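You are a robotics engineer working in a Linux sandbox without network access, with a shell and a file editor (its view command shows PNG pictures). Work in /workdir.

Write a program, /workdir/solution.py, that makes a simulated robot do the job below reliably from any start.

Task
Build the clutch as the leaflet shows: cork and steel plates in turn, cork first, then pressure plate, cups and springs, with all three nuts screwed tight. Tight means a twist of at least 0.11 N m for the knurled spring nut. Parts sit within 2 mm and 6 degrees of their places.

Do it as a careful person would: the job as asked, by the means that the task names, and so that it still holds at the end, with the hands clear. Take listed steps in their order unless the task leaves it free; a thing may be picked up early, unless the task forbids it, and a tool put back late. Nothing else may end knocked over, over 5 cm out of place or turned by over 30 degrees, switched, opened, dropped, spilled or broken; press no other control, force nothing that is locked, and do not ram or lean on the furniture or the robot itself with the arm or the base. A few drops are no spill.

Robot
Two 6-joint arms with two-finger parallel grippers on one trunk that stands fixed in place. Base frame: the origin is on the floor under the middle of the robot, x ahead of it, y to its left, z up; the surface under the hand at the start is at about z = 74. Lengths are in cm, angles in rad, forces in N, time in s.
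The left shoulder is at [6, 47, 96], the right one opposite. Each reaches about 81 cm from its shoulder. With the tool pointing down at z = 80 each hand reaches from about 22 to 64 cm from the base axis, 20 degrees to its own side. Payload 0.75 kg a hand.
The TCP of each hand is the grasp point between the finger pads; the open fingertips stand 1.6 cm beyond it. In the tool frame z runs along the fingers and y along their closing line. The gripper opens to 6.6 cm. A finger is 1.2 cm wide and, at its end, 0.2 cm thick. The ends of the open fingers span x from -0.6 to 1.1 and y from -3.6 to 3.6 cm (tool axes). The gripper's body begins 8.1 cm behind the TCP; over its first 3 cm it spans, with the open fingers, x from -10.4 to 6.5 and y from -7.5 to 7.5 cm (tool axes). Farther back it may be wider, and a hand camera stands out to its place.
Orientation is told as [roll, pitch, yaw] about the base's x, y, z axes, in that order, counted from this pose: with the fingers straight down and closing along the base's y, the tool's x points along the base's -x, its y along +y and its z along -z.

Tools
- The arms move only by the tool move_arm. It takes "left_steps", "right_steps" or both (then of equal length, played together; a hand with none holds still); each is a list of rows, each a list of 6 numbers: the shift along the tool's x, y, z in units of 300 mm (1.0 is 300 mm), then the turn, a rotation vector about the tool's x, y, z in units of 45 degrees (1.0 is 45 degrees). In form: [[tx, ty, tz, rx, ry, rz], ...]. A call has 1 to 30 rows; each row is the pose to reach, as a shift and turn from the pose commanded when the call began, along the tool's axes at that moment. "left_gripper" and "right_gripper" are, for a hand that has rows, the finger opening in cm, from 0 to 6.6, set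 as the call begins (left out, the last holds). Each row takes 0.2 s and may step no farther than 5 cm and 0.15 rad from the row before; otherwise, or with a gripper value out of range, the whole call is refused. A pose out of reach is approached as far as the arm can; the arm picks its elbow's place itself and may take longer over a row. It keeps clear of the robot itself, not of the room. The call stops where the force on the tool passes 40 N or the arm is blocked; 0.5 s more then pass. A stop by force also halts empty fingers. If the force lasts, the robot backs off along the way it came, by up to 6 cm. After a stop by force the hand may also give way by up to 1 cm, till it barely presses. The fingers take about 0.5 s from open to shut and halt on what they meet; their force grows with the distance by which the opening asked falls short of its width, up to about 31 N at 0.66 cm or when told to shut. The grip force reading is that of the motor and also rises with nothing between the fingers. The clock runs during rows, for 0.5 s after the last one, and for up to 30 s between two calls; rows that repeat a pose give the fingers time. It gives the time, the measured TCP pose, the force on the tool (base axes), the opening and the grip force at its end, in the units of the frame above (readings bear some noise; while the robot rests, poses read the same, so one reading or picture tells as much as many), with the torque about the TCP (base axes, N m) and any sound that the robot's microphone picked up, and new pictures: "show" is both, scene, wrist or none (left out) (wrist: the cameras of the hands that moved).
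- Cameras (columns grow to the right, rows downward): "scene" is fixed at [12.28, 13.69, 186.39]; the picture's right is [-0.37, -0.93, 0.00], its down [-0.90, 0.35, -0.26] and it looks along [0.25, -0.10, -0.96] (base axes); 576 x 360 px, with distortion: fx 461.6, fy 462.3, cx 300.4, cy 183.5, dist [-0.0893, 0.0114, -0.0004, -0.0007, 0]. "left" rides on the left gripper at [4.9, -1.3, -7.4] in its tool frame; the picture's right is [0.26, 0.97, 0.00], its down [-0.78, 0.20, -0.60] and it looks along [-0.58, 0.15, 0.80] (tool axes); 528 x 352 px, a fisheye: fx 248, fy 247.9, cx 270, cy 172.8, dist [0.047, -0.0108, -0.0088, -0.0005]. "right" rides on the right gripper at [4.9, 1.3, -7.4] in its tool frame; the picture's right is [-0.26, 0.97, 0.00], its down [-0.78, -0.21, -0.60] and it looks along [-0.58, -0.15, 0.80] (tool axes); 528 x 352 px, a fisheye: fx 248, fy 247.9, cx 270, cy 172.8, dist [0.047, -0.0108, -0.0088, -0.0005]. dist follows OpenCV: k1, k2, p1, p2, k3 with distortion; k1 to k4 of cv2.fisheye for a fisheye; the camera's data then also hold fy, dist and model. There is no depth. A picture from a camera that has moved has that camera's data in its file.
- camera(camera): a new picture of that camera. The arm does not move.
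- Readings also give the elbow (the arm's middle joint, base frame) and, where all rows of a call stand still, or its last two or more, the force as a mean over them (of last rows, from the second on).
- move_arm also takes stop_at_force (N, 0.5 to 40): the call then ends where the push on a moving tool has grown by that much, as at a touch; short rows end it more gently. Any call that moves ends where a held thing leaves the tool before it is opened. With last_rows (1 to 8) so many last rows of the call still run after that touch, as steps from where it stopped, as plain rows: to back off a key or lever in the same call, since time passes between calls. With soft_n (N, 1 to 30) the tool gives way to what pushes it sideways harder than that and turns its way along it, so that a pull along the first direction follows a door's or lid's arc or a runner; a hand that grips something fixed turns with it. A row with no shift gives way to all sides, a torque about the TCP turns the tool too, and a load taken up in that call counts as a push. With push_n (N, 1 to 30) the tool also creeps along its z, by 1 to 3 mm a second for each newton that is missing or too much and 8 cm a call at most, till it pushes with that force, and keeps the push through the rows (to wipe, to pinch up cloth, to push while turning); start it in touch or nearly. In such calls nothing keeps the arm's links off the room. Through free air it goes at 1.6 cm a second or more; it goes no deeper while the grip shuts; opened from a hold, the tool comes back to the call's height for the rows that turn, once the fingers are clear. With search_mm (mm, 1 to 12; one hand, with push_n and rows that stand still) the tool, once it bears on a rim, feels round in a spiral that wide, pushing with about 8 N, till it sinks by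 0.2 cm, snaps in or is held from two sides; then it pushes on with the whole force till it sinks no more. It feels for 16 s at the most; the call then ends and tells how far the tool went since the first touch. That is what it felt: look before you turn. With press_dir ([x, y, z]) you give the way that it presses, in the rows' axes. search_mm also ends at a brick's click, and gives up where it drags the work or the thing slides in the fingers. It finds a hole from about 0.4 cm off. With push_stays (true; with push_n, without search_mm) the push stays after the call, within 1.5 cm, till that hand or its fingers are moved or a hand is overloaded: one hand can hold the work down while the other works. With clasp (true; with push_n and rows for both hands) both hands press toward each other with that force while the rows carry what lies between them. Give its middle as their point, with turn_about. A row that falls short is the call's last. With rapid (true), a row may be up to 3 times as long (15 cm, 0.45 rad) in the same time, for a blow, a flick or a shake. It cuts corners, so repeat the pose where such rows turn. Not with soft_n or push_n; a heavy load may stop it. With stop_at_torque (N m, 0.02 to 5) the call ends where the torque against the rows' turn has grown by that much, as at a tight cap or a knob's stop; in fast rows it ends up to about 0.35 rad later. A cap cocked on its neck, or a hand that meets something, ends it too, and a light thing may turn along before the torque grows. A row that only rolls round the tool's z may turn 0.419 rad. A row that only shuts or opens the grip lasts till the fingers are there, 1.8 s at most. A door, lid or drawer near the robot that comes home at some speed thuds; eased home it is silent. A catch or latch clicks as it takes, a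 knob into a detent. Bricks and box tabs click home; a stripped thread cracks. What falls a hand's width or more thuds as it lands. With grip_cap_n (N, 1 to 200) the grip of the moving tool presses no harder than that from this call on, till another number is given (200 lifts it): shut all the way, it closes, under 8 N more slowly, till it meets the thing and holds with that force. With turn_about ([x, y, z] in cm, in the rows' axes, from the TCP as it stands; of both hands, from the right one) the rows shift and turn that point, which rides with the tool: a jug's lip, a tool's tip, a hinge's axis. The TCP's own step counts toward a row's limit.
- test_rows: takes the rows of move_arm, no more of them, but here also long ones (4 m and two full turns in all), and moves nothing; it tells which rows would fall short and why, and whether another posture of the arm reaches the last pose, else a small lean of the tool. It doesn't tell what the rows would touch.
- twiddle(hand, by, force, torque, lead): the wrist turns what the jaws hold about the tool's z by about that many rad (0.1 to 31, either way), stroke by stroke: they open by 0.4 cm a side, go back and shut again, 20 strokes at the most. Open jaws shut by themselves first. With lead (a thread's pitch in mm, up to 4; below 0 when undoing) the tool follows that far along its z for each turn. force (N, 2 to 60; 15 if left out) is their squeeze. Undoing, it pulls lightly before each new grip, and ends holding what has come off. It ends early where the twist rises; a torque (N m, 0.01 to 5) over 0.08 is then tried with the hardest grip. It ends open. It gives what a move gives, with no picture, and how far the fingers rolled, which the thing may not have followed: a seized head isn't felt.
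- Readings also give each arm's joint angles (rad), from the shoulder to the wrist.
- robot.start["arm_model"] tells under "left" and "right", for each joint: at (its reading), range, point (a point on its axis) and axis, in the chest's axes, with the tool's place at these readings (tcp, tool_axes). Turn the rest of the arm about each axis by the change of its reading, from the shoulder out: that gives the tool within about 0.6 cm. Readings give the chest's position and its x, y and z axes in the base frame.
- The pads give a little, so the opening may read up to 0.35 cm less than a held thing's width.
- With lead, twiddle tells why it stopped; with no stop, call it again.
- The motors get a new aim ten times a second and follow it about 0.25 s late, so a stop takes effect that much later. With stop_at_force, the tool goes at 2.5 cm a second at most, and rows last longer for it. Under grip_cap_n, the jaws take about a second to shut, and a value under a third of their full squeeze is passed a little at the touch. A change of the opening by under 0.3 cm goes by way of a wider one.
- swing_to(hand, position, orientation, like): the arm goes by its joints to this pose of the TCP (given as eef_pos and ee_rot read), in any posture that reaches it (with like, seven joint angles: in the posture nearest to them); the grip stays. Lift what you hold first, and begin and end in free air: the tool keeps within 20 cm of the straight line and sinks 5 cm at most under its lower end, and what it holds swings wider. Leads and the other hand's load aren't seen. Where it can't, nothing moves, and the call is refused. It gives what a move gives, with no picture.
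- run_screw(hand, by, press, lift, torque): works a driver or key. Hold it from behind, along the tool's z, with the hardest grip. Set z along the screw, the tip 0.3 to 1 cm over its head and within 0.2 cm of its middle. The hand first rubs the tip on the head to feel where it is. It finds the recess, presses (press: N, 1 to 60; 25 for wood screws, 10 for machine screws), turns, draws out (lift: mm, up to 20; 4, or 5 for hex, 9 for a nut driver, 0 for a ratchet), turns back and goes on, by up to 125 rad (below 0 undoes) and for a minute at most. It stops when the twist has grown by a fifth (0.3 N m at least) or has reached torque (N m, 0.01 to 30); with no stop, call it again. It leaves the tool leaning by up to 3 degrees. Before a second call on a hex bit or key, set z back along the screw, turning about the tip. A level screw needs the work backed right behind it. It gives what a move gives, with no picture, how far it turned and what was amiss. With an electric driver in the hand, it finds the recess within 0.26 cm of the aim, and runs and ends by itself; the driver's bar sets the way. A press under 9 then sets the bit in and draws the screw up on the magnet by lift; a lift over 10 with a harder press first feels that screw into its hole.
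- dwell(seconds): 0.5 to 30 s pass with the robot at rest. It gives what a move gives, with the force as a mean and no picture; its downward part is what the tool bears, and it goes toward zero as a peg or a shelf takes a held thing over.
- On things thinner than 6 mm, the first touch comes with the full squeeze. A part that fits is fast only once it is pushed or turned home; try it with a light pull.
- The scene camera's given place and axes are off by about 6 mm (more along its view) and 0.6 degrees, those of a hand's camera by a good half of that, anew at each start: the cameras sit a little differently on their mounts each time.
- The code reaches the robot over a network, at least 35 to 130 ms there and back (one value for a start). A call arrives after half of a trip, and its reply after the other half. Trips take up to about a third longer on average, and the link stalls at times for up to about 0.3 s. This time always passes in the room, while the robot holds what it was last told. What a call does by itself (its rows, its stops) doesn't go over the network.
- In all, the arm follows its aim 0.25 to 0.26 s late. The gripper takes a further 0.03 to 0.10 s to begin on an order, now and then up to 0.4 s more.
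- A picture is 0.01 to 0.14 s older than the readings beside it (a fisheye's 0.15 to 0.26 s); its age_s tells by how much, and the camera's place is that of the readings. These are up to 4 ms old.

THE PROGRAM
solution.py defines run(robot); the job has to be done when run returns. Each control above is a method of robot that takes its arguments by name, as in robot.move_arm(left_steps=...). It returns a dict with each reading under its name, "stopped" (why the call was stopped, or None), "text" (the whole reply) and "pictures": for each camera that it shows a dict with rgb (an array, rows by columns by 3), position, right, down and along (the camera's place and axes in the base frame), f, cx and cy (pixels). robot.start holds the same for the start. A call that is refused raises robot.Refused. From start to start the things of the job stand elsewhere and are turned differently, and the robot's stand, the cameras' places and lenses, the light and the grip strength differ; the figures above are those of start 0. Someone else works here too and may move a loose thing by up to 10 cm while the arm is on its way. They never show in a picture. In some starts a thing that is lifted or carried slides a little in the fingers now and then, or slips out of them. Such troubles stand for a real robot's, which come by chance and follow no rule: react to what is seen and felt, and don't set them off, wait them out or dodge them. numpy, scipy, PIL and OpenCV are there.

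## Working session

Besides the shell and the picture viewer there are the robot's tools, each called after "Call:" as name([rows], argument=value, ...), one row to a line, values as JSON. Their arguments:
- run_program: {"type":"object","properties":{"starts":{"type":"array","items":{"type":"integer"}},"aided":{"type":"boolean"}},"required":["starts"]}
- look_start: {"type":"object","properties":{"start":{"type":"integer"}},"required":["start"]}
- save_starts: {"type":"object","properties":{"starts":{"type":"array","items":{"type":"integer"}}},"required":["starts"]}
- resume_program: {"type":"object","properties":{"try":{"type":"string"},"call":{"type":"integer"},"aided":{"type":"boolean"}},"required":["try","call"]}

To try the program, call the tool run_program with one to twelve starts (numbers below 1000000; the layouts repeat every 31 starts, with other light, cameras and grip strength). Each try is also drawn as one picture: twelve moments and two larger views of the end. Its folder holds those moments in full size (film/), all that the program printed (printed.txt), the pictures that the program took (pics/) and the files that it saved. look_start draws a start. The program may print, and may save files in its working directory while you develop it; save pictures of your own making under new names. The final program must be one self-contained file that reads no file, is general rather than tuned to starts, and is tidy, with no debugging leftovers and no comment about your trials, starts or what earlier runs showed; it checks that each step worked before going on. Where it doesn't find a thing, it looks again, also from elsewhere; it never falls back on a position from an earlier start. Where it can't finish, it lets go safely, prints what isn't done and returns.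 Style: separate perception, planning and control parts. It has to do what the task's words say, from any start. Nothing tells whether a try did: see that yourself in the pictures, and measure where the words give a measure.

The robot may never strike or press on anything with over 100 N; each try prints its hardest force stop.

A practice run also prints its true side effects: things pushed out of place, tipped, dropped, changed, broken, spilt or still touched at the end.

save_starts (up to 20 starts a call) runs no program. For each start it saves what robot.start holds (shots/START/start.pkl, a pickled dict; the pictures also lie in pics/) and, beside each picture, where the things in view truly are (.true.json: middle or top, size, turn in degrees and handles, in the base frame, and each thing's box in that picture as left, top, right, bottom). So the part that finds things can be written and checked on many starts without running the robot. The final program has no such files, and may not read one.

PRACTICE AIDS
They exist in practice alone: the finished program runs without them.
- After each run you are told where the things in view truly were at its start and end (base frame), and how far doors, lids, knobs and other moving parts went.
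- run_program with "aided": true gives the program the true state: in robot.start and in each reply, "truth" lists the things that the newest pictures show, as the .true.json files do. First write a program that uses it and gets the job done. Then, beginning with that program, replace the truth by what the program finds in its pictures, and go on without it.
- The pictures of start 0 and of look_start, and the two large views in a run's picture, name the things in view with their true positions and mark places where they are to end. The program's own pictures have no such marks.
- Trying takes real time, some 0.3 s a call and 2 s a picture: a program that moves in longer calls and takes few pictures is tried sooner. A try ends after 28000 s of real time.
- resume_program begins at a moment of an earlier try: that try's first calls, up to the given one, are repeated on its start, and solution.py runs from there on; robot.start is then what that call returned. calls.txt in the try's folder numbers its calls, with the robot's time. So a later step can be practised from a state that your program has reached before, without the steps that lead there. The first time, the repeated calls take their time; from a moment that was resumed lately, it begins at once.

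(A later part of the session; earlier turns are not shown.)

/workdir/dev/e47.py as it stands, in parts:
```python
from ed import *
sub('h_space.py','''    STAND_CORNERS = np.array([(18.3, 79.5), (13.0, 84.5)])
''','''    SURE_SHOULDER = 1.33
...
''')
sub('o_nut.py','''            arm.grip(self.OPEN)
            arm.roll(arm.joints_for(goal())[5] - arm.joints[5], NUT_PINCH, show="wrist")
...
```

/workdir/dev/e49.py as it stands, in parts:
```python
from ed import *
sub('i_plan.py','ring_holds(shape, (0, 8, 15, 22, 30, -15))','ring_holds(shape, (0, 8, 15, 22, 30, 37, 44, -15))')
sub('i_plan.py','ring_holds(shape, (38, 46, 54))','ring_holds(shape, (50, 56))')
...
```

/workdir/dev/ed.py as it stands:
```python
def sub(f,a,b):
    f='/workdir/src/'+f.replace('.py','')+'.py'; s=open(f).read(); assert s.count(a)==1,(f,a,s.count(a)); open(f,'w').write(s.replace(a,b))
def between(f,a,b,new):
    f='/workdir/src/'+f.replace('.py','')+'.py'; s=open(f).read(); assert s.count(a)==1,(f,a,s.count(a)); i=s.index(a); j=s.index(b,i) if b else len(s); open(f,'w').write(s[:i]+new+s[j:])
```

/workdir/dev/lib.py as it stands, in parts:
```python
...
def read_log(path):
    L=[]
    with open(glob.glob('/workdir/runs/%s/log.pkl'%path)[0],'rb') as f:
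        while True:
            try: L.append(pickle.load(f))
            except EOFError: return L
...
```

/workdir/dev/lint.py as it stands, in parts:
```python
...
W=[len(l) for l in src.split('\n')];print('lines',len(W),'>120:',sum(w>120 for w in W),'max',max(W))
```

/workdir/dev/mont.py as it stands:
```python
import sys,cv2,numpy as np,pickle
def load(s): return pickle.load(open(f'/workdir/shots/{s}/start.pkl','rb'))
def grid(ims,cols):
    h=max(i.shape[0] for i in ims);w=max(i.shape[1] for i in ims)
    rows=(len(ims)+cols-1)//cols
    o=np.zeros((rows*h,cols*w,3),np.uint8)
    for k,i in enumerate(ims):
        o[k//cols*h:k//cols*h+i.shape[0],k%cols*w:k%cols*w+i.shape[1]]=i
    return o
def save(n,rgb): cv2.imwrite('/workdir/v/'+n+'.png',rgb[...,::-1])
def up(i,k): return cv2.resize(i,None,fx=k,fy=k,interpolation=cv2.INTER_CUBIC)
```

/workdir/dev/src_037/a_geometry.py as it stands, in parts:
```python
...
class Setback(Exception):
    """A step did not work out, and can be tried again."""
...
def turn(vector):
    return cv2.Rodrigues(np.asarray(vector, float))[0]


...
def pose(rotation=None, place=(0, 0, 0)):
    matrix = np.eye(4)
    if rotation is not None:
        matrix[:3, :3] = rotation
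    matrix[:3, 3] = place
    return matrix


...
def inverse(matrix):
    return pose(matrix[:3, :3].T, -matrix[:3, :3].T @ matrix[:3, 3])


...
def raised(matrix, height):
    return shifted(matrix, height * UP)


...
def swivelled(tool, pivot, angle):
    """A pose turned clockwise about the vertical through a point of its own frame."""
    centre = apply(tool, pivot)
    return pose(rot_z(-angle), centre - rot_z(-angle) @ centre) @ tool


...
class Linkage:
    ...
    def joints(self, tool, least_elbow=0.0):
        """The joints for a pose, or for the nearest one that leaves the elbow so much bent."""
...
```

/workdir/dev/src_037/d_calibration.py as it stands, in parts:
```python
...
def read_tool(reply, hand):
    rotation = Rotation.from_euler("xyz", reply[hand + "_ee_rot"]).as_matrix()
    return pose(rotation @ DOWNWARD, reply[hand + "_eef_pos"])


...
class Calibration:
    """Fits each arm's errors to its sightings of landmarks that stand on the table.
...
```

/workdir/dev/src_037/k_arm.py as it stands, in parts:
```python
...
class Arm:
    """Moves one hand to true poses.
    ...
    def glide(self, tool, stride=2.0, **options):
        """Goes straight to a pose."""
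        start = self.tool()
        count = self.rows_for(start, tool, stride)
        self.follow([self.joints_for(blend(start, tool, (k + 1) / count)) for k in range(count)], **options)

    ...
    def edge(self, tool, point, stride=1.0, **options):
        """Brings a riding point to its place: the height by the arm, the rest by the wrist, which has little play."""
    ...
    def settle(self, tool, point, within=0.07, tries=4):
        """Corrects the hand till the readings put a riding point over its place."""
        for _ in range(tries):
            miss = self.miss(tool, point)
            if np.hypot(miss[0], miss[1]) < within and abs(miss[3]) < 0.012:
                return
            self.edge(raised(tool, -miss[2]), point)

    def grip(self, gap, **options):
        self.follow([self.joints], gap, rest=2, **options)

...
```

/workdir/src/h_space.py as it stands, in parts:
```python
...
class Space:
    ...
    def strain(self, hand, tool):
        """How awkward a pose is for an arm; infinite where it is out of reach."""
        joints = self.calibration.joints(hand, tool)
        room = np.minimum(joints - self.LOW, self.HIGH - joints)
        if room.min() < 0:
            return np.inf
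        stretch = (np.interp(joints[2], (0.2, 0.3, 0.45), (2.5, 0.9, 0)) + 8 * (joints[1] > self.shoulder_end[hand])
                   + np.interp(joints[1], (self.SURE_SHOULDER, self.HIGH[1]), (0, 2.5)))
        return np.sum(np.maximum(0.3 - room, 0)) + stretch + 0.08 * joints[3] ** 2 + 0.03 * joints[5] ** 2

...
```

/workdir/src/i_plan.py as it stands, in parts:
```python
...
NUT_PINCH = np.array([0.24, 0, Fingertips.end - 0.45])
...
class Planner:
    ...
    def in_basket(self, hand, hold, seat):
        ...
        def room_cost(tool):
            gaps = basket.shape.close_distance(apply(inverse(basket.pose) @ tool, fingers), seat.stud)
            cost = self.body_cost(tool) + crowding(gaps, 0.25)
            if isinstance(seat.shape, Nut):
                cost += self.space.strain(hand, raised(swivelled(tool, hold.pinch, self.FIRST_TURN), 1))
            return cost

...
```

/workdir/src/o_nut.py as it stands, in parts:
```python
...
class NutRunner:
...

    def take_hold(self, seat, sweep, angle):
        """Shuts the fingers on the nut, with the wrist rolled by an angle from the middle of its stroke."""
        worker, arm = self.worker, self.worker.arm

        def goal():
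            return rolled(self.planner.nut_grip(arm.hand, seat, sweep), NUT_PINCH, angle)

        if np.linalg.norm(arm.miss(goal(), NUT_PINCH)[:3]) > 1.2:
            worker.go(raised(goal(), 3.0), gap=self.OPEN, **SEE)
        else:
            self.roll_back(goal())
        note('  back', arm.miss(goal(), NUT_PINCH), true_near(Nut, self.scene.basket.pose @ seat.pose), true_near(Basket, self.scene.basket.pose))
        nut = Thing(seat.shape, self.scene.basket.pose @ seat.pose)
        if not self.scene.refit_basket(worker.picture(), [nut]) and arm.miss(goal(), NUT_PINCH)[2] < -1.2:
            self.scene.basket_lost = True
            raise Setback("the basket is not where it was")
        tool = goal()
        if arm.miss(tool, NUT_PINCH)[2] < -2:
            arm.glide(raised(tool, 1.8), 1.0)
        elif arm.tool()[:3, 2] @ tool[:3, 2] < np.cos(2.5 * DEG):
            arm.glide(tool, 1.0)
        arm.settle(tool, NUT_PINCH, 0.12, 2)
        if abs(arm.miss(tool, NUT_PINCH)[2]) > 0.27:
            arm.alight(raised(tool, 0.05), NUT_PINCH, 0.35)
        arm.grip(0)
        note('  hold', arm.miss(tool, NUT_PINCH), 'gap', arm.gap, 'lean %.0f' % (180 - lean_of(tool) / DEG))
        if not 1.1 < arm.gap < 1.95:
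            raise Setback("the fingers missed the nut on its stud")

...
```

```bash
cd /workdir/dev && cat > e50.py <<'E'
from ed import *
sub('o_nut.py','''            arm.glide(raised(tool, 1.8), 1.0)
''','''            arm.glide(raised(tool, 1.8), 1.0)
            arm.settle(tool, NUT_PINCH, 0.15, 2)
''')
between('o_nut.py','''        arm.settle(tool, NUT_PINCH, 0.12, 2)
''','        arm.grip(0)\n','''        self.close_in(tool)
''')
sub('o_nut.py','''    def take_hold(self, seat, sweep, angle):''','''    def close_in(self, tool):
        """Brings the open fingers round the nut; the height comes first, and again if a step sideways spoils it."""
        arm, sidesteps = self.worker.arm, 0
        for _ in range(9):
            miss = arm.miss(tool, NUT_PINCH)
            if abs(miss[2]) > 0.28:
                arm.edge(raised(tool, 0.2 * max(-miss[2], 0)), NUT_PINCH, 0.5)
                if arm.force[2] > 1.5 * Arm.BLOCKING_FORCE:
                    self.scene.basket_lost = True
                    raise Setback("the open fingers do not go down round the nut")
            elif sidesteps < 3:
                arm.settle(tool, NUT_PINCH, 0.12 + 0.04 * sidesteps, 1)
                sidesteps += 1

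    def take_hold(self, seat, sweep, angle):''')
E
python3 e50.py; cd ..; for s in 487 518; do grep "MOVE spring [0-9]\|gap [0-9.]* of 1.24\|SETBACK" runs/038_start$s/notes.txt | cut -c1-150; done; echo; grep -B22 -A3 "SETBACK no nut" runs/038_start494/notes.txt | grep -v "edge\|there\|fill\|seat fit" | cut -c1-190; grep "nut down\|felt in\|nut turned\|nut lifted\|MOVE nut\|SETBACK\|LAID nut" runs/038_start494/notes.txt | cut -c1-200; grep -B12 "SETBACK the fingers missed the nut$" runs/038_start459/notes.txt | cut -c1-190
```

```text
[58] SETBACK the pressure plate is not where it was
[290] MOVE spring 0.28 left 12 True [52.34 10.26 75.53] yaw 0.0 lean 0.1
[297] gap 1.13 of 1.24 [-0.1   0.05  0.12 -0.  ]
[309] MOVE spring 0.40 left 12 True [62.97 22.98 75.45] yaw 0.0 lean 0.2
[317] gap 1.18 of 1.24 [-0.1   0.1  -0.15  0.  ]
[328] MOVE spring 9.26 left 54 False [60.51  2.44 74.59] yaw 8.2 lean 90.1
[329] SETBACK the spring is not where it was
[335] MOVE spring 9.33 left -54 False [60.44  2.44 74.59] yaw 7.9 lean 90.1
[344] gap 0.0 of 1.24 [-0.32  0.31 -2.88 -0.01]
[345] SETBACK the fingers missed the spring
[352] MOVE spring 12.75 left -58 False [60.42  2.46 74.6 ] yaw 8.4 lean 90.1
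[362] gap 1.16 of 1.24 [-0.3   0.02 -0.51 -0.01]
[370] MOVE spring 0.00 left 0 True [38.   47.81 76.79] yaw 75.0 lean 0.3
[377] gap 1.17 of 1.24 [-0.13 -0.01  0.01 -0.  ]
[81] SETBACK the fingers missed the steel plate
[301] MOVE spring 0.28 left 12 True [52.3  10.18 75.53] yaw -0.0 lean 0.2
[308] gap 1.13 of 1.24 [-0.19  0.01 -0.17 -0.  ]
[321] MOVE spring 0.41 left 12 True [63.02 22.86 75.5 ] yaw -0.0 lean 0.3
[327] gap 1.16 of 1.24 [-0.17 -0.02  0.15  0.01]
[338] MOVE spring 9.03 left -54 False [60.45  1.99 74.69] yaw 8.1 lean 89.9
[348] gap 0.0 of 1.24 [-1.03  0.7  -4.8  -0.01]
[349] SETBACK the fingers missed the spring
[354] MOVE spring 29.80 left 90 False [60.23  2.05 74.52] yaw 8.9 lean 89.9
[355] SETBACK the spring is not where it was
[360] MOVE spring 10.66 left 62 False [60.59  2.43 74.62] yaw 8.3 lean 90.0
[372] gap 1.13 of 1.24 [-0.44  0.3  -0.93 -0.  ]
[380] MOVE spring 0.00 left 0 True [49.68 32.74 76.83] yaw 60.0 lean 0.5
[388] gap 1.16 of 1.24 [0.01 0.01 0.1  0.  ]

[742] nut lifted [ 0.44  0.11 -0.11 -0.38]
[744] opened 1.96 from 1.37
[745]   basket 0.54 143 [54.47  4.32 73.83] yaw -78.6 lean 0.5 ('TRUE', [54.3, 4.2, 78.3], -78.0, 0)
[745] LAID nut not seen
[746]   basket 0.59 211 [54.47  4.26 73.8 ] yaw -78.9 lean 1.2 ('TRUE', [54.3, 4.2, 78.3], -78.0, 0)
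[746] LAID nut not seen
[747]   basket 0.46 212 [54.42  4.28 73.95] yaw -78.4 lean 0.8 ('TRUE', [54.3, 4.2, 78.3], -78.0, 0)
[747] LAID nut not seen
[748]   basket 0.48 218 [54.47  4.25 73.89] yaw -78.7 lean 0.8 ('TRUE', [54.3, 4.2, 78.3], -78.0, 0)
[748] LAID nut not seen
[748] SETBACK no nut is in its place
[750] suspect nut 0.21 [56.78  1.33 80.96] yaw 0.0 lean 0.0
[751] identify nut [56.62  1.06 81.24] yaw 35.4 lean 89.8 0.44 98 ('TRUE', [56.4, 4.6, 82.5], -60.0, 0)
[202] SETBACK a part slipped out of the fingers
[279] felt in [-0.02  0.02  0.25  0.  ]
[342] MOVE nut 0.81 left 30 True [33.36 -4.88 74.82] yaw 0.0 lean 0.1
[356] nut down [-0.11  0.02  0.01  0.  ]
[357] felt in [-0.15  0.    0.1   0.01]
[358] nut turned [-0.09  0.14  0.39  0.82] [ 0.   -0.16  0.05]
[359] nut lifted [ 0.1  -0.22 -0.03  0.01]
[362] LAID nut hang -0.23 [-0.12  2.18  9.16] yaw 0.0 lean 0.9 want [0.   2.11 9.4 ] yaw 0.0 lean 0.0 ('TRUE', [56.9, 4.5, 83.1], -79.0, 0) ('TRUE', [54.8, 4.1, 78.3], -79.0, 0)
[573] MOVE nut 0.61 left 22 True [32.34 10.81 74.88] yaw -0.0 lean 0.1
[587] nut down [ 0.03 -0.02 -0.03  0.  ]
[588] felt in [-0.1   0.02  0.1  -0.  ]
[589] nut turned [-0.02  0.14  0.42  0.8 ] [ 0.09 -0.12  0.07]
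[590] nut lifted [ 0.22 -0.13 -0.06  0.01]
[593] LAID nut hang -0.30 [-1.83 -1.06  9.08] yaw -0.0 lean 0.8 want [-1.83 -1.05  9.4 ] yaw 0.0 lean 0.0 ('TRUE', [56.8, 4.8, 82.5], -60.0, 0) ('TRUE', [54.7, 4.3, 78.3], -78.0, 0)
[719] MOVE nut 1.38 right -42 True [ 31.28 -28.86  74.83] yaw -0.0 lean 0.1
[739] nut down [ 0.02  0.07 -0.16 -0.  ]
[740] felt in [-0.1  -0.29  0.08  0.01]
[741] nut turned [-0.32 -0.25  0.41  0.44] [-0.29  0.03  0.01]
[742] nut lifted [ 0.44  0.11 -0.11 -0.38]
[745] LAID nut not seen
[746] LAID nut not seen
[747] LAID nut not seen
[748] LAID nut not seen
[748] SETBACK no nut is in its place
[754] MOVE nut 11.23 left 0 False [56.62  1.06 81.24] yaw 35.4 lean 89.8
[770] MOVE nut 7.27 left 58 False [33.38 12.02 74.69] yaw 43.5 lean 90.0
[789] MOVE nut 0.88 left 30 True [41.57 20.83 76.23] yaw 60.0 lean 0.1
[801] nut down [-0.01  0.06 -0.02  0.01]
[802] felt in [-0.09  0.07  0.09  0.01]
[803] nut turned [-0.05  0.18  0.4   0.82] [ 0.03 -0.12  0.04]
[804] nut lifted [ 0.06 -0.04 -0.02 -0.  ]
[807] LAID nut hang -0.28 [ 1.84 -1.08  9.09] yaw 0.0 lean 1.2 want [ 1.83 -1.06  9.4 ] yaw 0.0 lean 0.0 ('TRUE', [56.4, 4.7, 82.5], -60.0, 0) ('TRUE', [54.3, 4.2, 78.3], -78.0, 0)
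[678] sight nut [62.42 10.03 74.66] yaw 92.0 lean 90.0 0.35 68 [ 0.39 -0.89 -0.08] ('TRUE', [61.6, 11.0, 74.7], 179.0, 90)
[678]    there nut 0.35 0.15 0.43
[679] sight nut [62.05 10.12 74.73] yaw 92.0 lean 89.7 0.22 76 [-0.37  0.09  0.07] ('TRUE', [61.6, 11.0, 74.7], 179.0, 90)
[679]    there nut 0.22 0.10 0.50
[680]     edge -1.04 [-0.36  0.1  -0.26 -0.  ]
[681]     edge 0.00 [-0.07  0.1   0.05  0.  ]
[682]     edge -0.53 [-0.4   0.14 -0.56  0.  ]
[683]     edge -0.56 [-0.44  0.13 -0.53 -0.  ]
[684]     edge 0.00 [-0.17  0.16  0.01  0.  ]
[685]     edge 0.00 [ 0.19  0.12  0.03 -0.  ]
[686]     edge -0.96 [-0.4   0.19 -0.99  0.  ]
[687] gap 0.0 of 1.6 [-0.64  0.27 -1.71 -0.  ]
[688] SETBACK the fingers missed the nut
--
[693]    there nut 0.45 0.33 0.76
[693] MOVE nut 13.81 left 0 False [62.24 10.72 74.68] yaw 90.5 lean 89.9
[694] sight nut [62.15 10.82 74.64] yaw 89.8 lean 90.1 0.44 76 [-0.09  0.1  -0.04] ('TRUE', [61.8, 10.9, 74.8], 178.0, 90)
[694]    there nut 0.44 0.35 0.94
[695] sight nut [62.22 10.81 74.58] yaw 84.8 lean 90.4 0.36 76 [ 0.08 -0.02 -0.05] ('TRUE', [61.8, 10.9, 74.8], 178.0, 90)
[695]    there nut 0.36 0.17 0.95
[696]     edge -1.36 [-0.12  0.18 -0.38 -0.  ]
[697]     edge 0.00 [-0.07  0.13 -0.01  0.01]
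[698]     edge -1.15 [-0.42  0.42 -1.13  0.01]
[699]     edge 0.00 [-0.23  0.24 -0.03  0.01]
[700]     edge 0.00 [ 0.1  -0.11  0.14 -0.01]
[701] gap 0.01 of 1.6 [ 0.13 -0.06 -1.38 -0.  ]
[702] SETBACK the fingers missed the nut
```

```bash
cd /workdir/dev && cat > w6.py <<'E'
from lib import *
np.set_printoptions(precision=3)
def commanded(L,h):
    T=read_tool(L[0][2],h);out={}
    for k,(n,kw,r) in enumerate(L):
        if not kw or h+'_steps' not in kw or not isinstance(r,dict): continue
        s=np.array(kw[h+'_steps'][-1]);S=pose(turn(s[3:]*np.pi/4),s[:3]*30)
        if 'turn_about' in kw: P=pose(None,kw['turn_about']);S=P@S@inverse(P)
        T=T@S
        if r['stopped']: T=read_tool(r,h)
        out[k]=T
    return out
if __name__=='__main__':
  run,h=sys.argv[1:3];L=read_log(run);cal=Calibration(L[0][2]);C=commanded(L,h);lk=cal.linkage[h]
  for k in range(int(sys.argv[3]),int(sys.argv[4])):
    if k not in C: continue
    n,kw,r=L[k];T=read_tool(r,h);q=lk.joints(T);c=lk.joints(C[k])
    print(k,len(kw[h+'_steps']),'z %.2f cz %.2f'%(T[2,3],C[k][2,3]),q[:3],'lag',((c-q)*1e3).round(0),r[h+'_contact_force'],[l[-60:] for l in r['text'].split('\n') if 'reach' in l or 'stopped' in l])
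E
python3 w6.py 038_start518 left 337 350; python3 w6.py 038_start518 left 360 374; echo; python3 w6.py 038_start459 left 677 689; echo; python3 w6.py 038_start459 left 626 643
```

```text
337 3 z 84.20 cz 84.11 [-0.85   0.587  1.631] lag [-3. -0.  5. -0. -7.  1.] [-0.2, 1.2, -0.6] []
338 6 z 88.70 cz 89.43 [-0.85   0.504  1.587] lag [ -3. -12.  -4.  -1.  -7.   4.] [-0.7, -0.6, -3.0] []
339 12 z 80.04 cz 79.96 [-0.781  1.313  0.527] lag [  6.  12. -18.   1.   0.   1.] [-5.5, 5.7, 1.6] []
340 5 z 77.33 cz 77.37 [-0.761  1.358  0.531] lag [  8.  -5.  12.   6. -10.  -0.] [-5.7, 5.4, 1.7] []
341 1 z 77.54 cz 76.50 [-0.761  1.358  0.523] lag [ 5. 13.  6.  6. -9. -7.] [-8.2, 8.5, 2.7] []
342 1 z 78.04 cz 77.30 [-0.761  1.355  0.506] lag [  5.  -0.  26.  10. -22.   1.] [-6.7, 7.7, 2.2] []
343 1 z 78.04 cz 77.54 [-0.762  1.356  0.502] lag [  5.  -4.  26.   6. -21.   3.] [-5.6, 5.8, 1.7] []
344 4 z 79.18 cz 75.19 [-0.761  1.351  0.486] lag [  5.  48.  23.  11. -20.  -9.] [-15.5, 16.3, 7.6] []
345 1 z 78.82 cz 78.22 [-0.759  1.348  0.487] lag [  2.  -1.  22.  19. -16. -10.] [-5.8, 6.8, 2.2] []
346 1 z 78.52 cz 78.38 [-0.756  1.353  0.486] lag [  3.  -9.  24.  20. -12. -19.] [-2.2, 0.6, 0.9] []
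347 7 z 80.22 cz 74.62 [-0.755  1.347  0.46 ] lag [  4.  67.  30.  11. -28. -15.] [-19.7, 19.9, 9.2] []
348 4 z 80.47 cz 79.90 [-0.755  1.343  0.461] lag [  4.  -1.  24.  17. -24. -17.] [-7.2, 6.7, 2.0] []
349 3 z 80.23 cz 80.14 [-0.754  1.346  0.465] lag [  4.  -7.  21.  18. -15. -19.] [-3.6, 2.4, 1.0] []
360 29 z 83.03 cz 83.00 [-0.65   1.17   0.672] lag [  6.  -7.  16.   5. -16.   4.] [-2.3, 1.1, -0.4] []
361 12 z 80.87 cz 80.44 [-0.683  1.23   0.676] lag [ -8.   0.  14.  10. -12.  -5.] [2.3, -2.1, 0.5] []
362 5 z 78.03 cz 77.37 [-0.705  1.264  0.703] lag [ -3.   6.  10.   9. -10.  -7.] [0.1, -0.1, 1.3] []
363 1 z 77.60 cz 76.92 [-0.711  1.273  0.701] lag [  4.  11.   3.   6. -18.  -4.] [-2.7, 2.5, 2.8] []
364 1 z 77.60 cz 77.88 [-0.711  1.275  0.703] lag [  1.  -8.   7.  22.  -0. -19.] [4.0, -3.8, 2.4] []
365 1 z 77.56 cz 77.46 [-0.714  1.274  0.702] lag [  4.  -4.   9.  13.   1. -14.] [0.2, 0.3, 3.8] []
366 2 z 77.52 cz 75.98 [-0.715  1.275  0.703] lag [  3.  24.  -0.  19.  -4. -14.] [-5.3, 4.2, 6.8] []
367 2 z 77.14 cz 75.29 [-0.712  1.292  0.683] lag [ -1.  19.  17.  17.  -9. -14.] [-3.5, 4.3, 8.5] []
368 1 z 77.21 cz 76.90 [-0.709  1.29   0.68 ] lag [-1. -2. 12.  6.  2.  2.] [0.8, -0.6, 2.5] []
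369 1 z 77.28 cz 77.08 [-0.706  1.291  0.67 ] lag [ -2.  -6.  19.   4. -10.  -0.] [3.2, -1.0, 0.3] []
370 3 z 77.03 cz 75.38 [-0.701  1.304  0.658] lag [-4. 16. 16.  1. -8. -1.] [-3.1, 3.1, 6.3] []
371 2 z 76.98 cz 74.54 [-0.696  1.307  0.654] lag [-7. 26. 14.  0.  5. -2.] [-4.2, 5.0, 12.2] []
372 3 z 77.13 cz 76.70 [-0.699  1.309  0.646] lag [ 4. -7. 23.  6.  1. -1.] [2.9, -2.0, 2.5] []
373 6 z 80.70 cz 82.76 [-0.696  1.236  0.658] lag [ -3. -31.   7.   9. -13.  -1.] [-0.1, 0.2, -2.5] []

677 6 z 89.62 cz 90.74 [-0.418  0.817  1.   ] lag [ -1. -12. -17.   1.   1.  12.] [0.1, -0.8, -2.1] []
678 11 z 80.39 cz 80.29 [-0.69   1.229  0.651] lag [ -1.   1.   1.  -7. -13.  12.] [-4.9, 5.2, 0.6] []
679 5 z 78.04 cz 77.97 [-0.693  1.336  0.515] lag [ -8.   0.   4.  -1. -16.  -3.] [-5.7, 4.8, 0.4] []
680 2 z 77.26 cz 76.61 [-0.694  1.354  0.5  ] lag [ -5.   3.  12. -15. -15.  11.] [-4.1, 3.1, 3.1] []
681 1 z 77.22 cz 77.44 [-0.693  1.353  0.496] lag [ -6. -13.  17. -11. -14.   4.] [-3.1, 0.6, 3.5] []
682 2 z 77.24 cz 76.19 [-0.69   1.362  0.48 ] lag [ -9.   5.  22.  -6. -15.  -8.] [-5.2, 4.7, 5.9] []
683 2 z 77.22 cz 75.53 [-0.69   1.369  0.466] lag [ -6.   8.  31. -19. -13.   3.] [-3.5, 3.4, 8.5] []
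684 1 z 77.22 cz 77.37 [-0.69   1.369  0.459] lag [ -5. -14.  21. -14. -12.   7.] [0.5, -0.6, 4.7] []
685 1 z 77.20 cz 77.44 [-0.691  1.366  0.461] lag [ -4. -11.  15.  -4. -16.   4.] [-2.4, 1.4, 1.6] []
686 3 z 77.22 cz 75.87 [-0.691  1.382  0.437] lag [ -6.   4.  33.  -4. -26. -10.] [-4.2, 4.8, 7.3] []
687 3 z 77.61 cz 77.68 [-0.69   1.383  0.424] lag [ -6. -16.  30.  -7. -30.  -4.] [-4.2, 4.1, 0.4] []
688 3 z 78.04 cz 77.79 [-0.69   1.383  0.411] lag [ -6. -15.  39.   2. -24.  -5.] [2.3, -2.8, -0.1] []

626 13 z 83.99 cz 83.99 [-0.407  0.931  0.992] lag [0. 0. 0. 0. 0. 0.] [-1.6, 0.1, 0.7] ['the amount asked; the commanded pose is now the measured one']
627 6 z 84.11 cz 84.63 [-0.415  0.933  0.983] lag [ -4.  -3. -14.   6.   2.  11.] [-3.4, 0.8, -3.2] []
628 3 z 84.26 cz 85.24 [-0.415  0.931  0.98 ] lag [ -2. -15.  -6.   3.   9.   9.] [6.2, -2.3, -1.9] []
629 2 z 84.28 cz 85.25 [-0.415  0.93   0.981] lag [  1. -16.  -5.   1.   8.  -5.] [3.2, -1.5, -1.9] []
630 1 z 84.41 cz 85.41 [-0.415  0.929  0.981] lag [  1. -16.  -7.  -1.   3.   1.] [0.5, 0.1, -1.9] []
631 2 z 84.39 cz 84.22 [-0.415  0.928  0.982] lag [ 0.  3.  1.  1.  4. 12.] [1.8, -0.9, 0.9] []
632 1 z 84.40 cz 83.85 [-0.414  0.93   0.978] lag [ 1.  6.  9.  3. -3. 10.] [-0.1, 0.1, 1.0] []
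633 1 z 84.39 cz 85.51 [-0.414  0.929  0.98 ] lag [  1. -17.  -9.   3.   4.   0.] [2.5, -0.5, -1.6] []
634 3 z 84.56 cz 85.49 [-0.413  0.925  0.982] lag [  0. -13.  -9.   3.   6.  -0.] [2.4, -0.3, 0.1] []
635 13 z 84.59 cz 84.59 [-0.416  0.927  0.978] lag [0. 0. 0. 0. 0. 0.] [2.3, -0.5, 1.2] ['the amount asked; the commanded pose is now the measured one']
636 6 z 84.65 cz 86.43 [-0.424  0.922  0.984] lag [ -5. -31.  -6.   9.   2.  16.] [4.6, -1.9, -9.3] []
637 3 z 85.33 cz 85.85 [-0.424  0.91   0.983] lag [-3. -5. -9.  5.  1. 11.] [-2.1, 0.2, -1.3] []
638 2 z 85.35 cz 85.86 [-0.424  0.911  0.98 ] lag [-0. -8. -4.  4. -2. -9.] [-0.5, -0.3, -0.5] []
639 1 z 85.65 cz 86.53 [-0.425  0.905  0.98 ] lag [  0. -14.  -5.   7.  10.  -1.] [4.7, -2.2, -1.0] []
640 1 z 85.71 cz 86.84 [-0.424  0.903  0.982] lag [ -1. -18.  -8.   7.   1.   9.] [1.9, -0.5, -1.8] []
641 4 z 84.97 cz 84.52 [-0.424  0.911  0.993] lag [ -0.   5.   7.   2. -13.  13.] [-3.5, 1.4, -0.6] []
642 3 z 85.03 cz 86.12 [-0.424  0.912  0.99 ] lag [ -0. -20.  -2.   4.  -4.  11.] [-0.2, 0.0, -1.9] []
```

```bash
cd /workdir/dev && sed -i 's/q\[:3\],.lag./q,"lag"/' w6.py && python3 w6.py 038_start494 right 730 746 | cut -c1-260; python3 w6.py 037_start430 right 703 709 | cut -c1-260;  python3 w6.py 034_start402 right 678 684 | cut -c1-260; grep "^\[7[23][0-9]\]\|^\[74[0-2]\]" ../runs/038_start494/notes.txt | grep -v "there" | cut -c1-200
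```

```text
730 3 z 85.42 cz 84.95 [0.706 1.118 0.756 0.54  0.689 2.229] lag [-7.  7.  0. -5. -1. -5.] [0.3, 0.5, 0.5] []
731 2 z 84.76 cz 84.22 [0.706 1.13  0.756 0.556 0.685 2.212] lag [-10.   7.   5.   6. -11. -12.] [0.6, 0.5, 0.9] []
732 1 z 84.79 cz 85.63 [0.707 1.131 0.758 0.576 0.674 2.198] lag [-10. -11.  -1.  -5.  -8.  -4.] [-0.2, -0.4, -0.7] []
733 1 z 84.80 cz 85.38 [0.707 1.131 0.762 0.574 0.662 2.194] lag [-10.  -9.  -3. -15.   2.  11.] [0.7, 0.7, -0.9] []
734 1 z 84.65 cz 85.18 [0.707 1.13  0.762 0.565 0.677 2.204] lag [-10.  -8.   0. -11.  -4.   7.] [1.1, -0.2, -1.3] []
735 3 z 83.78 cz 83.23 [0.708 1.142 0.768 0.566 0.658 2.2  ] lag [-11.   7.   5.   4.  -8. -14.] [-4.3, -3.6, 4.5] []
736 1 z 83.76 cz 83.11 [0.706 1.142 0.77  0.579 0.656 2.182] lag [ -8.   9.   4.   2. -15. -13.] [-4.2, -7.2, 5.8] []
737 1 z 83.73 cz 83.01 [0.703 1.144 0.769 0.595 0.658 2.163] lag [ -7.  10.   6.  -2. -24.  -2.] [-8.2, -9.7, 10.1] []
738 1 z 83.72 cz 82.92 [0.701 1.145 0.771 0.609 0.657 2.16 ] lag [ -8.  12.   4.  -5. -28.   9.] [-9.1, -11.6, 11.3] []
739 1 z 83.70 cz 82.79 [0.701 1.144 0.774 0.615 0.654 2.159] lag [-10.  16.   3.   0. -31.  -2.] [-14.1, -15.0, 11.6] []
740 26 z 83.44 cz 82.22 [0.703 1.153 0.775 0.643 0.631 2.147] lag [-13.  17.   4. -10. -19.  -7.] [-8.2, -8.9, 11.7] []
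741 12 z 83.82 cz 83.05 [0.812 1.076 0.935 0.032 0.331 3.064] lag [   97.    76.  -113.  -758.   186. -5244.] [-9.4, -9.0, 8.1] ['s end (1 is at the shoulder); short by 1.6 cm and 0.105 rad)']
742 7 z 83.53 cz 86.75 [0.711 1.124 0.836 0.659 0.573 2.171] lag [  92.  -82.   83. -682. -236.  957.] [1.3, 2.4, -18.4] []
743 4 z 84.69 cz 85.06 [0.705 1.129 0.81  0.707 0.561 2.131] lag [ 101.  -63.  121. -728. -251.  994.] [5.5, 4.9, -2.4] []
744 3 z 84.71 cz 84.17 [0.705 1.127 0.811 0.701 0.556 2.146] lag [  97.  -49.  120. -709. -251.  971.] [2.0, 1.7, -0.7] []
745 5 z 87.59 cz 88.50 [0.705 1.075 0.808 0.637 0.602 2.218] lag [  99.  -63.  105. -667. -230.  916.] [1.4, 1.2, -1.7] []
703 1 z 84.85 cz 83.53 [0.726 1.121 0.857 0.653 0.364 2.343] lag [ -2.  12.  16.  19. -10. -12.] [-2.0, -2.5, 4.5] []
704 1 z 84.85 cz 83.55 [0.727 1.12  0.859 0.65  0.362 2.346] lag [-2. 15.  9. 16. -9. -0.] [-8.0, -7.7, 5.6] []
705 1 z 84.84 cz 83.31 [0.728 1.12  0.858 0.642 0.361 2.36 ] lag [ -3.  18.  12.  22.  -9. -10.] [-6.9, -6.0, 7.5] []
706 26 z 84.57 cz 82.49 [0.729 1.128 0.858 0.666 0.345 2.33 ] lag [-3. 20. 17. 11. -1. -2.] [-2.3, -2.1, 7.1] []
707 12 z 84.69 cz 82.27 [0.789 1.107 0.906 0.11  0.214 3.045] lag [  163.   166.  -287.  -913.   479. -4974.] [2.4, 0.6, 3.2] ['s end (1 is at the shoulder); short by 1.8 cm and 0.105 rad)']
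708 8 z 89.16 cz 86.98 [0.634 1.188 0.622 0.943 0.726 1.894] lag [ 153. -119.  284. -830. -492. 1164.] [-5.6, -4.0, 0.0] []
678 1 z 84.22 cz 82.80 [0.804 1.305 0.489 0.694 0.712 2.208] lag [  4.  15.  12.   1. -12.  -2.] [-6.3, -10.4, 8.9] []
679 1 z 84.19 cz 82.60 [0.802 1.307 0.49  0.705 0.709 2.209] lag [  3.  16.  12.  -7. -11.  -3.] [-6.1, -10.7, 11.6] []
680 1 z 84.20 cz 82.57 [0.803 1.306 0.491 0.699 0.708 2.207] lag [  1.  19.   7.  -3.  -6. -15.] [-5.7, -8.9, 11.0] []
681 26 z 83.93 cz 81.72 [0.806 1.317 0.48  0.701 0.699 2.201] lag [ -0.  18.  24.   1.  -6. -18.] [-5.9, -7.7, 10.8] []
682 12 z 83.64 cz 81.54 [0.915 1.209 0.704 0.089 0.377 3.061] lag [  112.    97.  -138.  -709.   217. -5327.] [-0.9, -1.6, 6.3] ['s end (1 is at the shoulder); short by 2.0 cm and 0.122 rad)']
683 7 z 86.00 cz 85.86 [0.815 1.27  0.517 0.695 0.667 2.238] lag [ 102.  -94.  184. -615. -273.  827.] [3.8, 4.1, -2.3] []
[721] sight nut [ 31.31 -28.84  74.73] yaw -0.0 lean 0.2 0.59 90 [ 0.03  0.02 -0.11] ('TRUE', [56.6, 4.9, 82.5], -60.0, 0)
[722] sight nut [ 31.31 -28.84  74.79] yaw -0.0 lean 0.4 0.60 92 [-0.01 -0.    0.06] ('TRUE', [56.6, 4.9, 82.5], -60.0, 0)
[723]     edge -0.87 [-0.03  0.04 -0.01 -0.  ]
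[724]     edge -0.83 [-0.06 -0.05  0.13 -0.  ]
[725]     edge -0.15 [-0.02 -0.07  0.    0.  ]
[726] gap 1.34 of 1.46 [-0.04 -0.09 -0.02  0.  ]
[727] held [ 0.   -0.01 -0.08  0.1  -0.25  0.09] 0.68 56 gap 1.34 [ 31.46 -28.65  79.36] yaw 59.9 lean 0.4 ('TRUE', [56.6, 4.9, 82.5], -60.0, 0)
[729] held [ 0.02  0.01 -0.01  0.04 -0.35  0.04] 0.42 56 gap 1.34 [54.26  2.76 87.14] yaw -107.9 lean 0.4 ('TRUE', [56.6, 4.9, 82.5], -60.0, 0)
[729]   basket 0.43 167 [54.69  4.57 73.85] yaw -78.1 lean 0.3 ('TRUE', [54.6, 4.5, 78.3], -78.0, 0)
[729]   in basket [ 1.75 -0.81 13.28] yaw -29.8 lean 0.3
[731]     edge -0.78 [ 0.04  0.07 -0.13 -0.  ]
[731] held [0.   0.   0.   0.03 0.04 0.03] 0.51 56 gap 1.33 [54.01  2.55 84.09] yaw -107.9 lean 0.6 ('TRUE', [56.6, 4.9, 82.5], -60.0, 0)
[731]   basket 0.49 162 [54.71  4.62 73.79] yaw -78.1 lean 0.6 ('TRUE', [54.6, 4.5, 78.3], -78.0, 0)
[731]   in basket [ 1.94 -1.19 10.27] yaw -29.8 lean 0.2
[732]     edge 0.00 [ 0.08 -0.11 -0.05 -0.  ]
[733]     edge 0.00 [-0.13 -0.08 -0.01  0.  ]
[734]     edge 0.00 [ 0.16  0.05  0.16 -0.  ]
[734] lined [ 0.16  0.05 -0.07 -0.  ]
[735]     edge -0.80 [0.06 0.11 0.08 0.  ]
[736]     edge -0.19 [ 0.04  0.1  -0.18 -0.  ]
[737]     edge -0.18 [ 0.03  0.08 -0.17 -0.01]
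[738]     edge -0.17 [ 0.02  0.08 -0.17 -0.  ]
[739]     edge -0.17 [ 0.02  0.07 -0.16 -0.  ]
[739] nut down [ 0.02  0.07 -0.16 -0.  ]
[740] felt in [-0.1  -0.29  0.08  0.01]
[741] TEXT right hand out of reach, approached as far as the arm can: row 8 (row 8: joint 6 at its end (1 is at the shoulder); short by 1.6 cm and 0.105 rad)
[741] nut turned [-0.32 -0.25  0.41  0.44] [-0.29  0.03  0.01]
[742] nut lifted [ 0.44  0.11 -0.11 -0.38]
```

```bash
cd /workdir/dev && cat > e51.py <<'E'
from ed import *
sub('i_plan.py','''                cost += self.space.strain(hand, raised(swivelled(tool, hold.pinch, self.FIRST_TURN), 1))
''','''                cost += max(self.space.strain(hand, raised(swivelled(tool, hold.pinch, angle), 1))
                            for angle in np.linspace(0.1, self.FIRST_TURN, 8))
''')
sub('h_space.py','(0, 2.5)))','(0, 3.5)))')
E
python3 e51.py; (SMALL=1 python3 p1.py $(seq 0 2 30) > /tmp/pa.txt 2>&1 & SMALL=1 python3 p1.py $(seq 1 2 29) > /tmp/pb.txt 2>&1; wait); cat /tmp/pa.txt /tmp/pb.txt | sort -n | python3 -c "
import sys,re
for l in sys.stdin:
    P=l.strip().split(' | ');o=[p for p in P if 'NONE' in p or 'D[' in p or 'W(' in p or any(float(c)>4 for c in re.findall(r':([0-9.]+)',p)) or p.startswith('nu') and len(p)>22]
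    print(P[0][:22],' | '.join(o))
"; cd ..; ./build.sh; python3 dev/lint.py; ./build.sh exp/f2.py
```

```text
0 [50.5  8.6] cpu 9 cu nu ~r54:10.1>l12:0.4 [l 4/6 2.6]
1 [51.7 13. ] cpu 6 cu 
2 [42.3  9.1] cpu 6 cu 
3 [52.   2.9] cpu 6 cu nu l30:0.8 [l 18/24 1.2]
4 [47.  24.1] cpu 5 cu 
5 [44.9  9.3] cpu 15 c cu ~l0:6.5>~l-54:4.1>l0:0.0
6 [46.5 19. ] cpu 8 cu sp ~l66:5.4>l0:0.0
7 [48.7 13.7] cpu 20 c cu D[-4.1  0. ]l12l42:1.8 | nu ~l-90:13.4>~l58:6.3>l0:0.0 [l 0/0 2.6]
8 [52.8  3.3] cpu 6 cu nu l30:0.7 [l 20/26 1.0]
9 [51.2 24.5] cpu 7 cu 
10 [ 47.6 -10.2] cpu 6 
11 [46.8 19.3] cpu 6 c 
12 [47.3 18.4] cpu 6 c 
13 [42.3  9.2] cpu 6 c 
14 [58.6 13.5] cpu 7 c nu r0:2.6>l22:0.6 [l 15/20 2.6]
15 [44.4  4. ] cpu 6 c 
16 [47.95 16.05] cpu 1 sp D[-3.6  2.1]l0l42:1.3
17 [55.4 -0.5] cpu 6 c nu r42:1.4 [r 30/39 0.6]
18 [51.5 24. ] cpu 8 c 
19 [45.3 -1.1] cpu 6 c nu l22:0.5 [r 9/10 2.6]
20 [38.   4.2] cpu 6 c 
21 [55.  28.9] cpu 8 c nu ~l0:15.4>~l58:6.3>l0:0.0 [l 0/0 2.6]
22 [38.4 12.9] cpu 6 c 
23 [52.6 15.2] cpu 5 c nu l-42:3.9 [l 0/0 2.6]
24 [50.7 17.8] cpu 12  nu r30:2.4>l0:0.0 [l 0/0 2.6]
25 [53.8 24.4] cpu 12  sp ~l62:8.9>l0:0.0
26 [45.9 20.2] cpu 11  nu r36:2.6>l0:0.0 [l 0/0 2.6]
27 [53.9  3.5] cpu 12  cu ~l54:6.9>r30:0.7 | nu l30:0.8 [l 21/27 0.9]
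28 [39.7 19.8] cpu 5 c 
29 [54.9  3.9] cpu 6 c nu l30:0.8 [l 22/28 0.8]
30 [50.4 13.2] cpu 11  sp ~l66:5.3>l0:0.0 | nu r0:2.2>l0:0.2 [l 0/0 2.6]
3316 solution.py
unused def run 3310
unused arg edges eye 319
unused arg edges eye 388
unused arg edges eye 414
unused arg edges eye 478
unused arg edges eye 495
undefined set()
lines 3317 >120: 0 max 120
3489 solution.py
```

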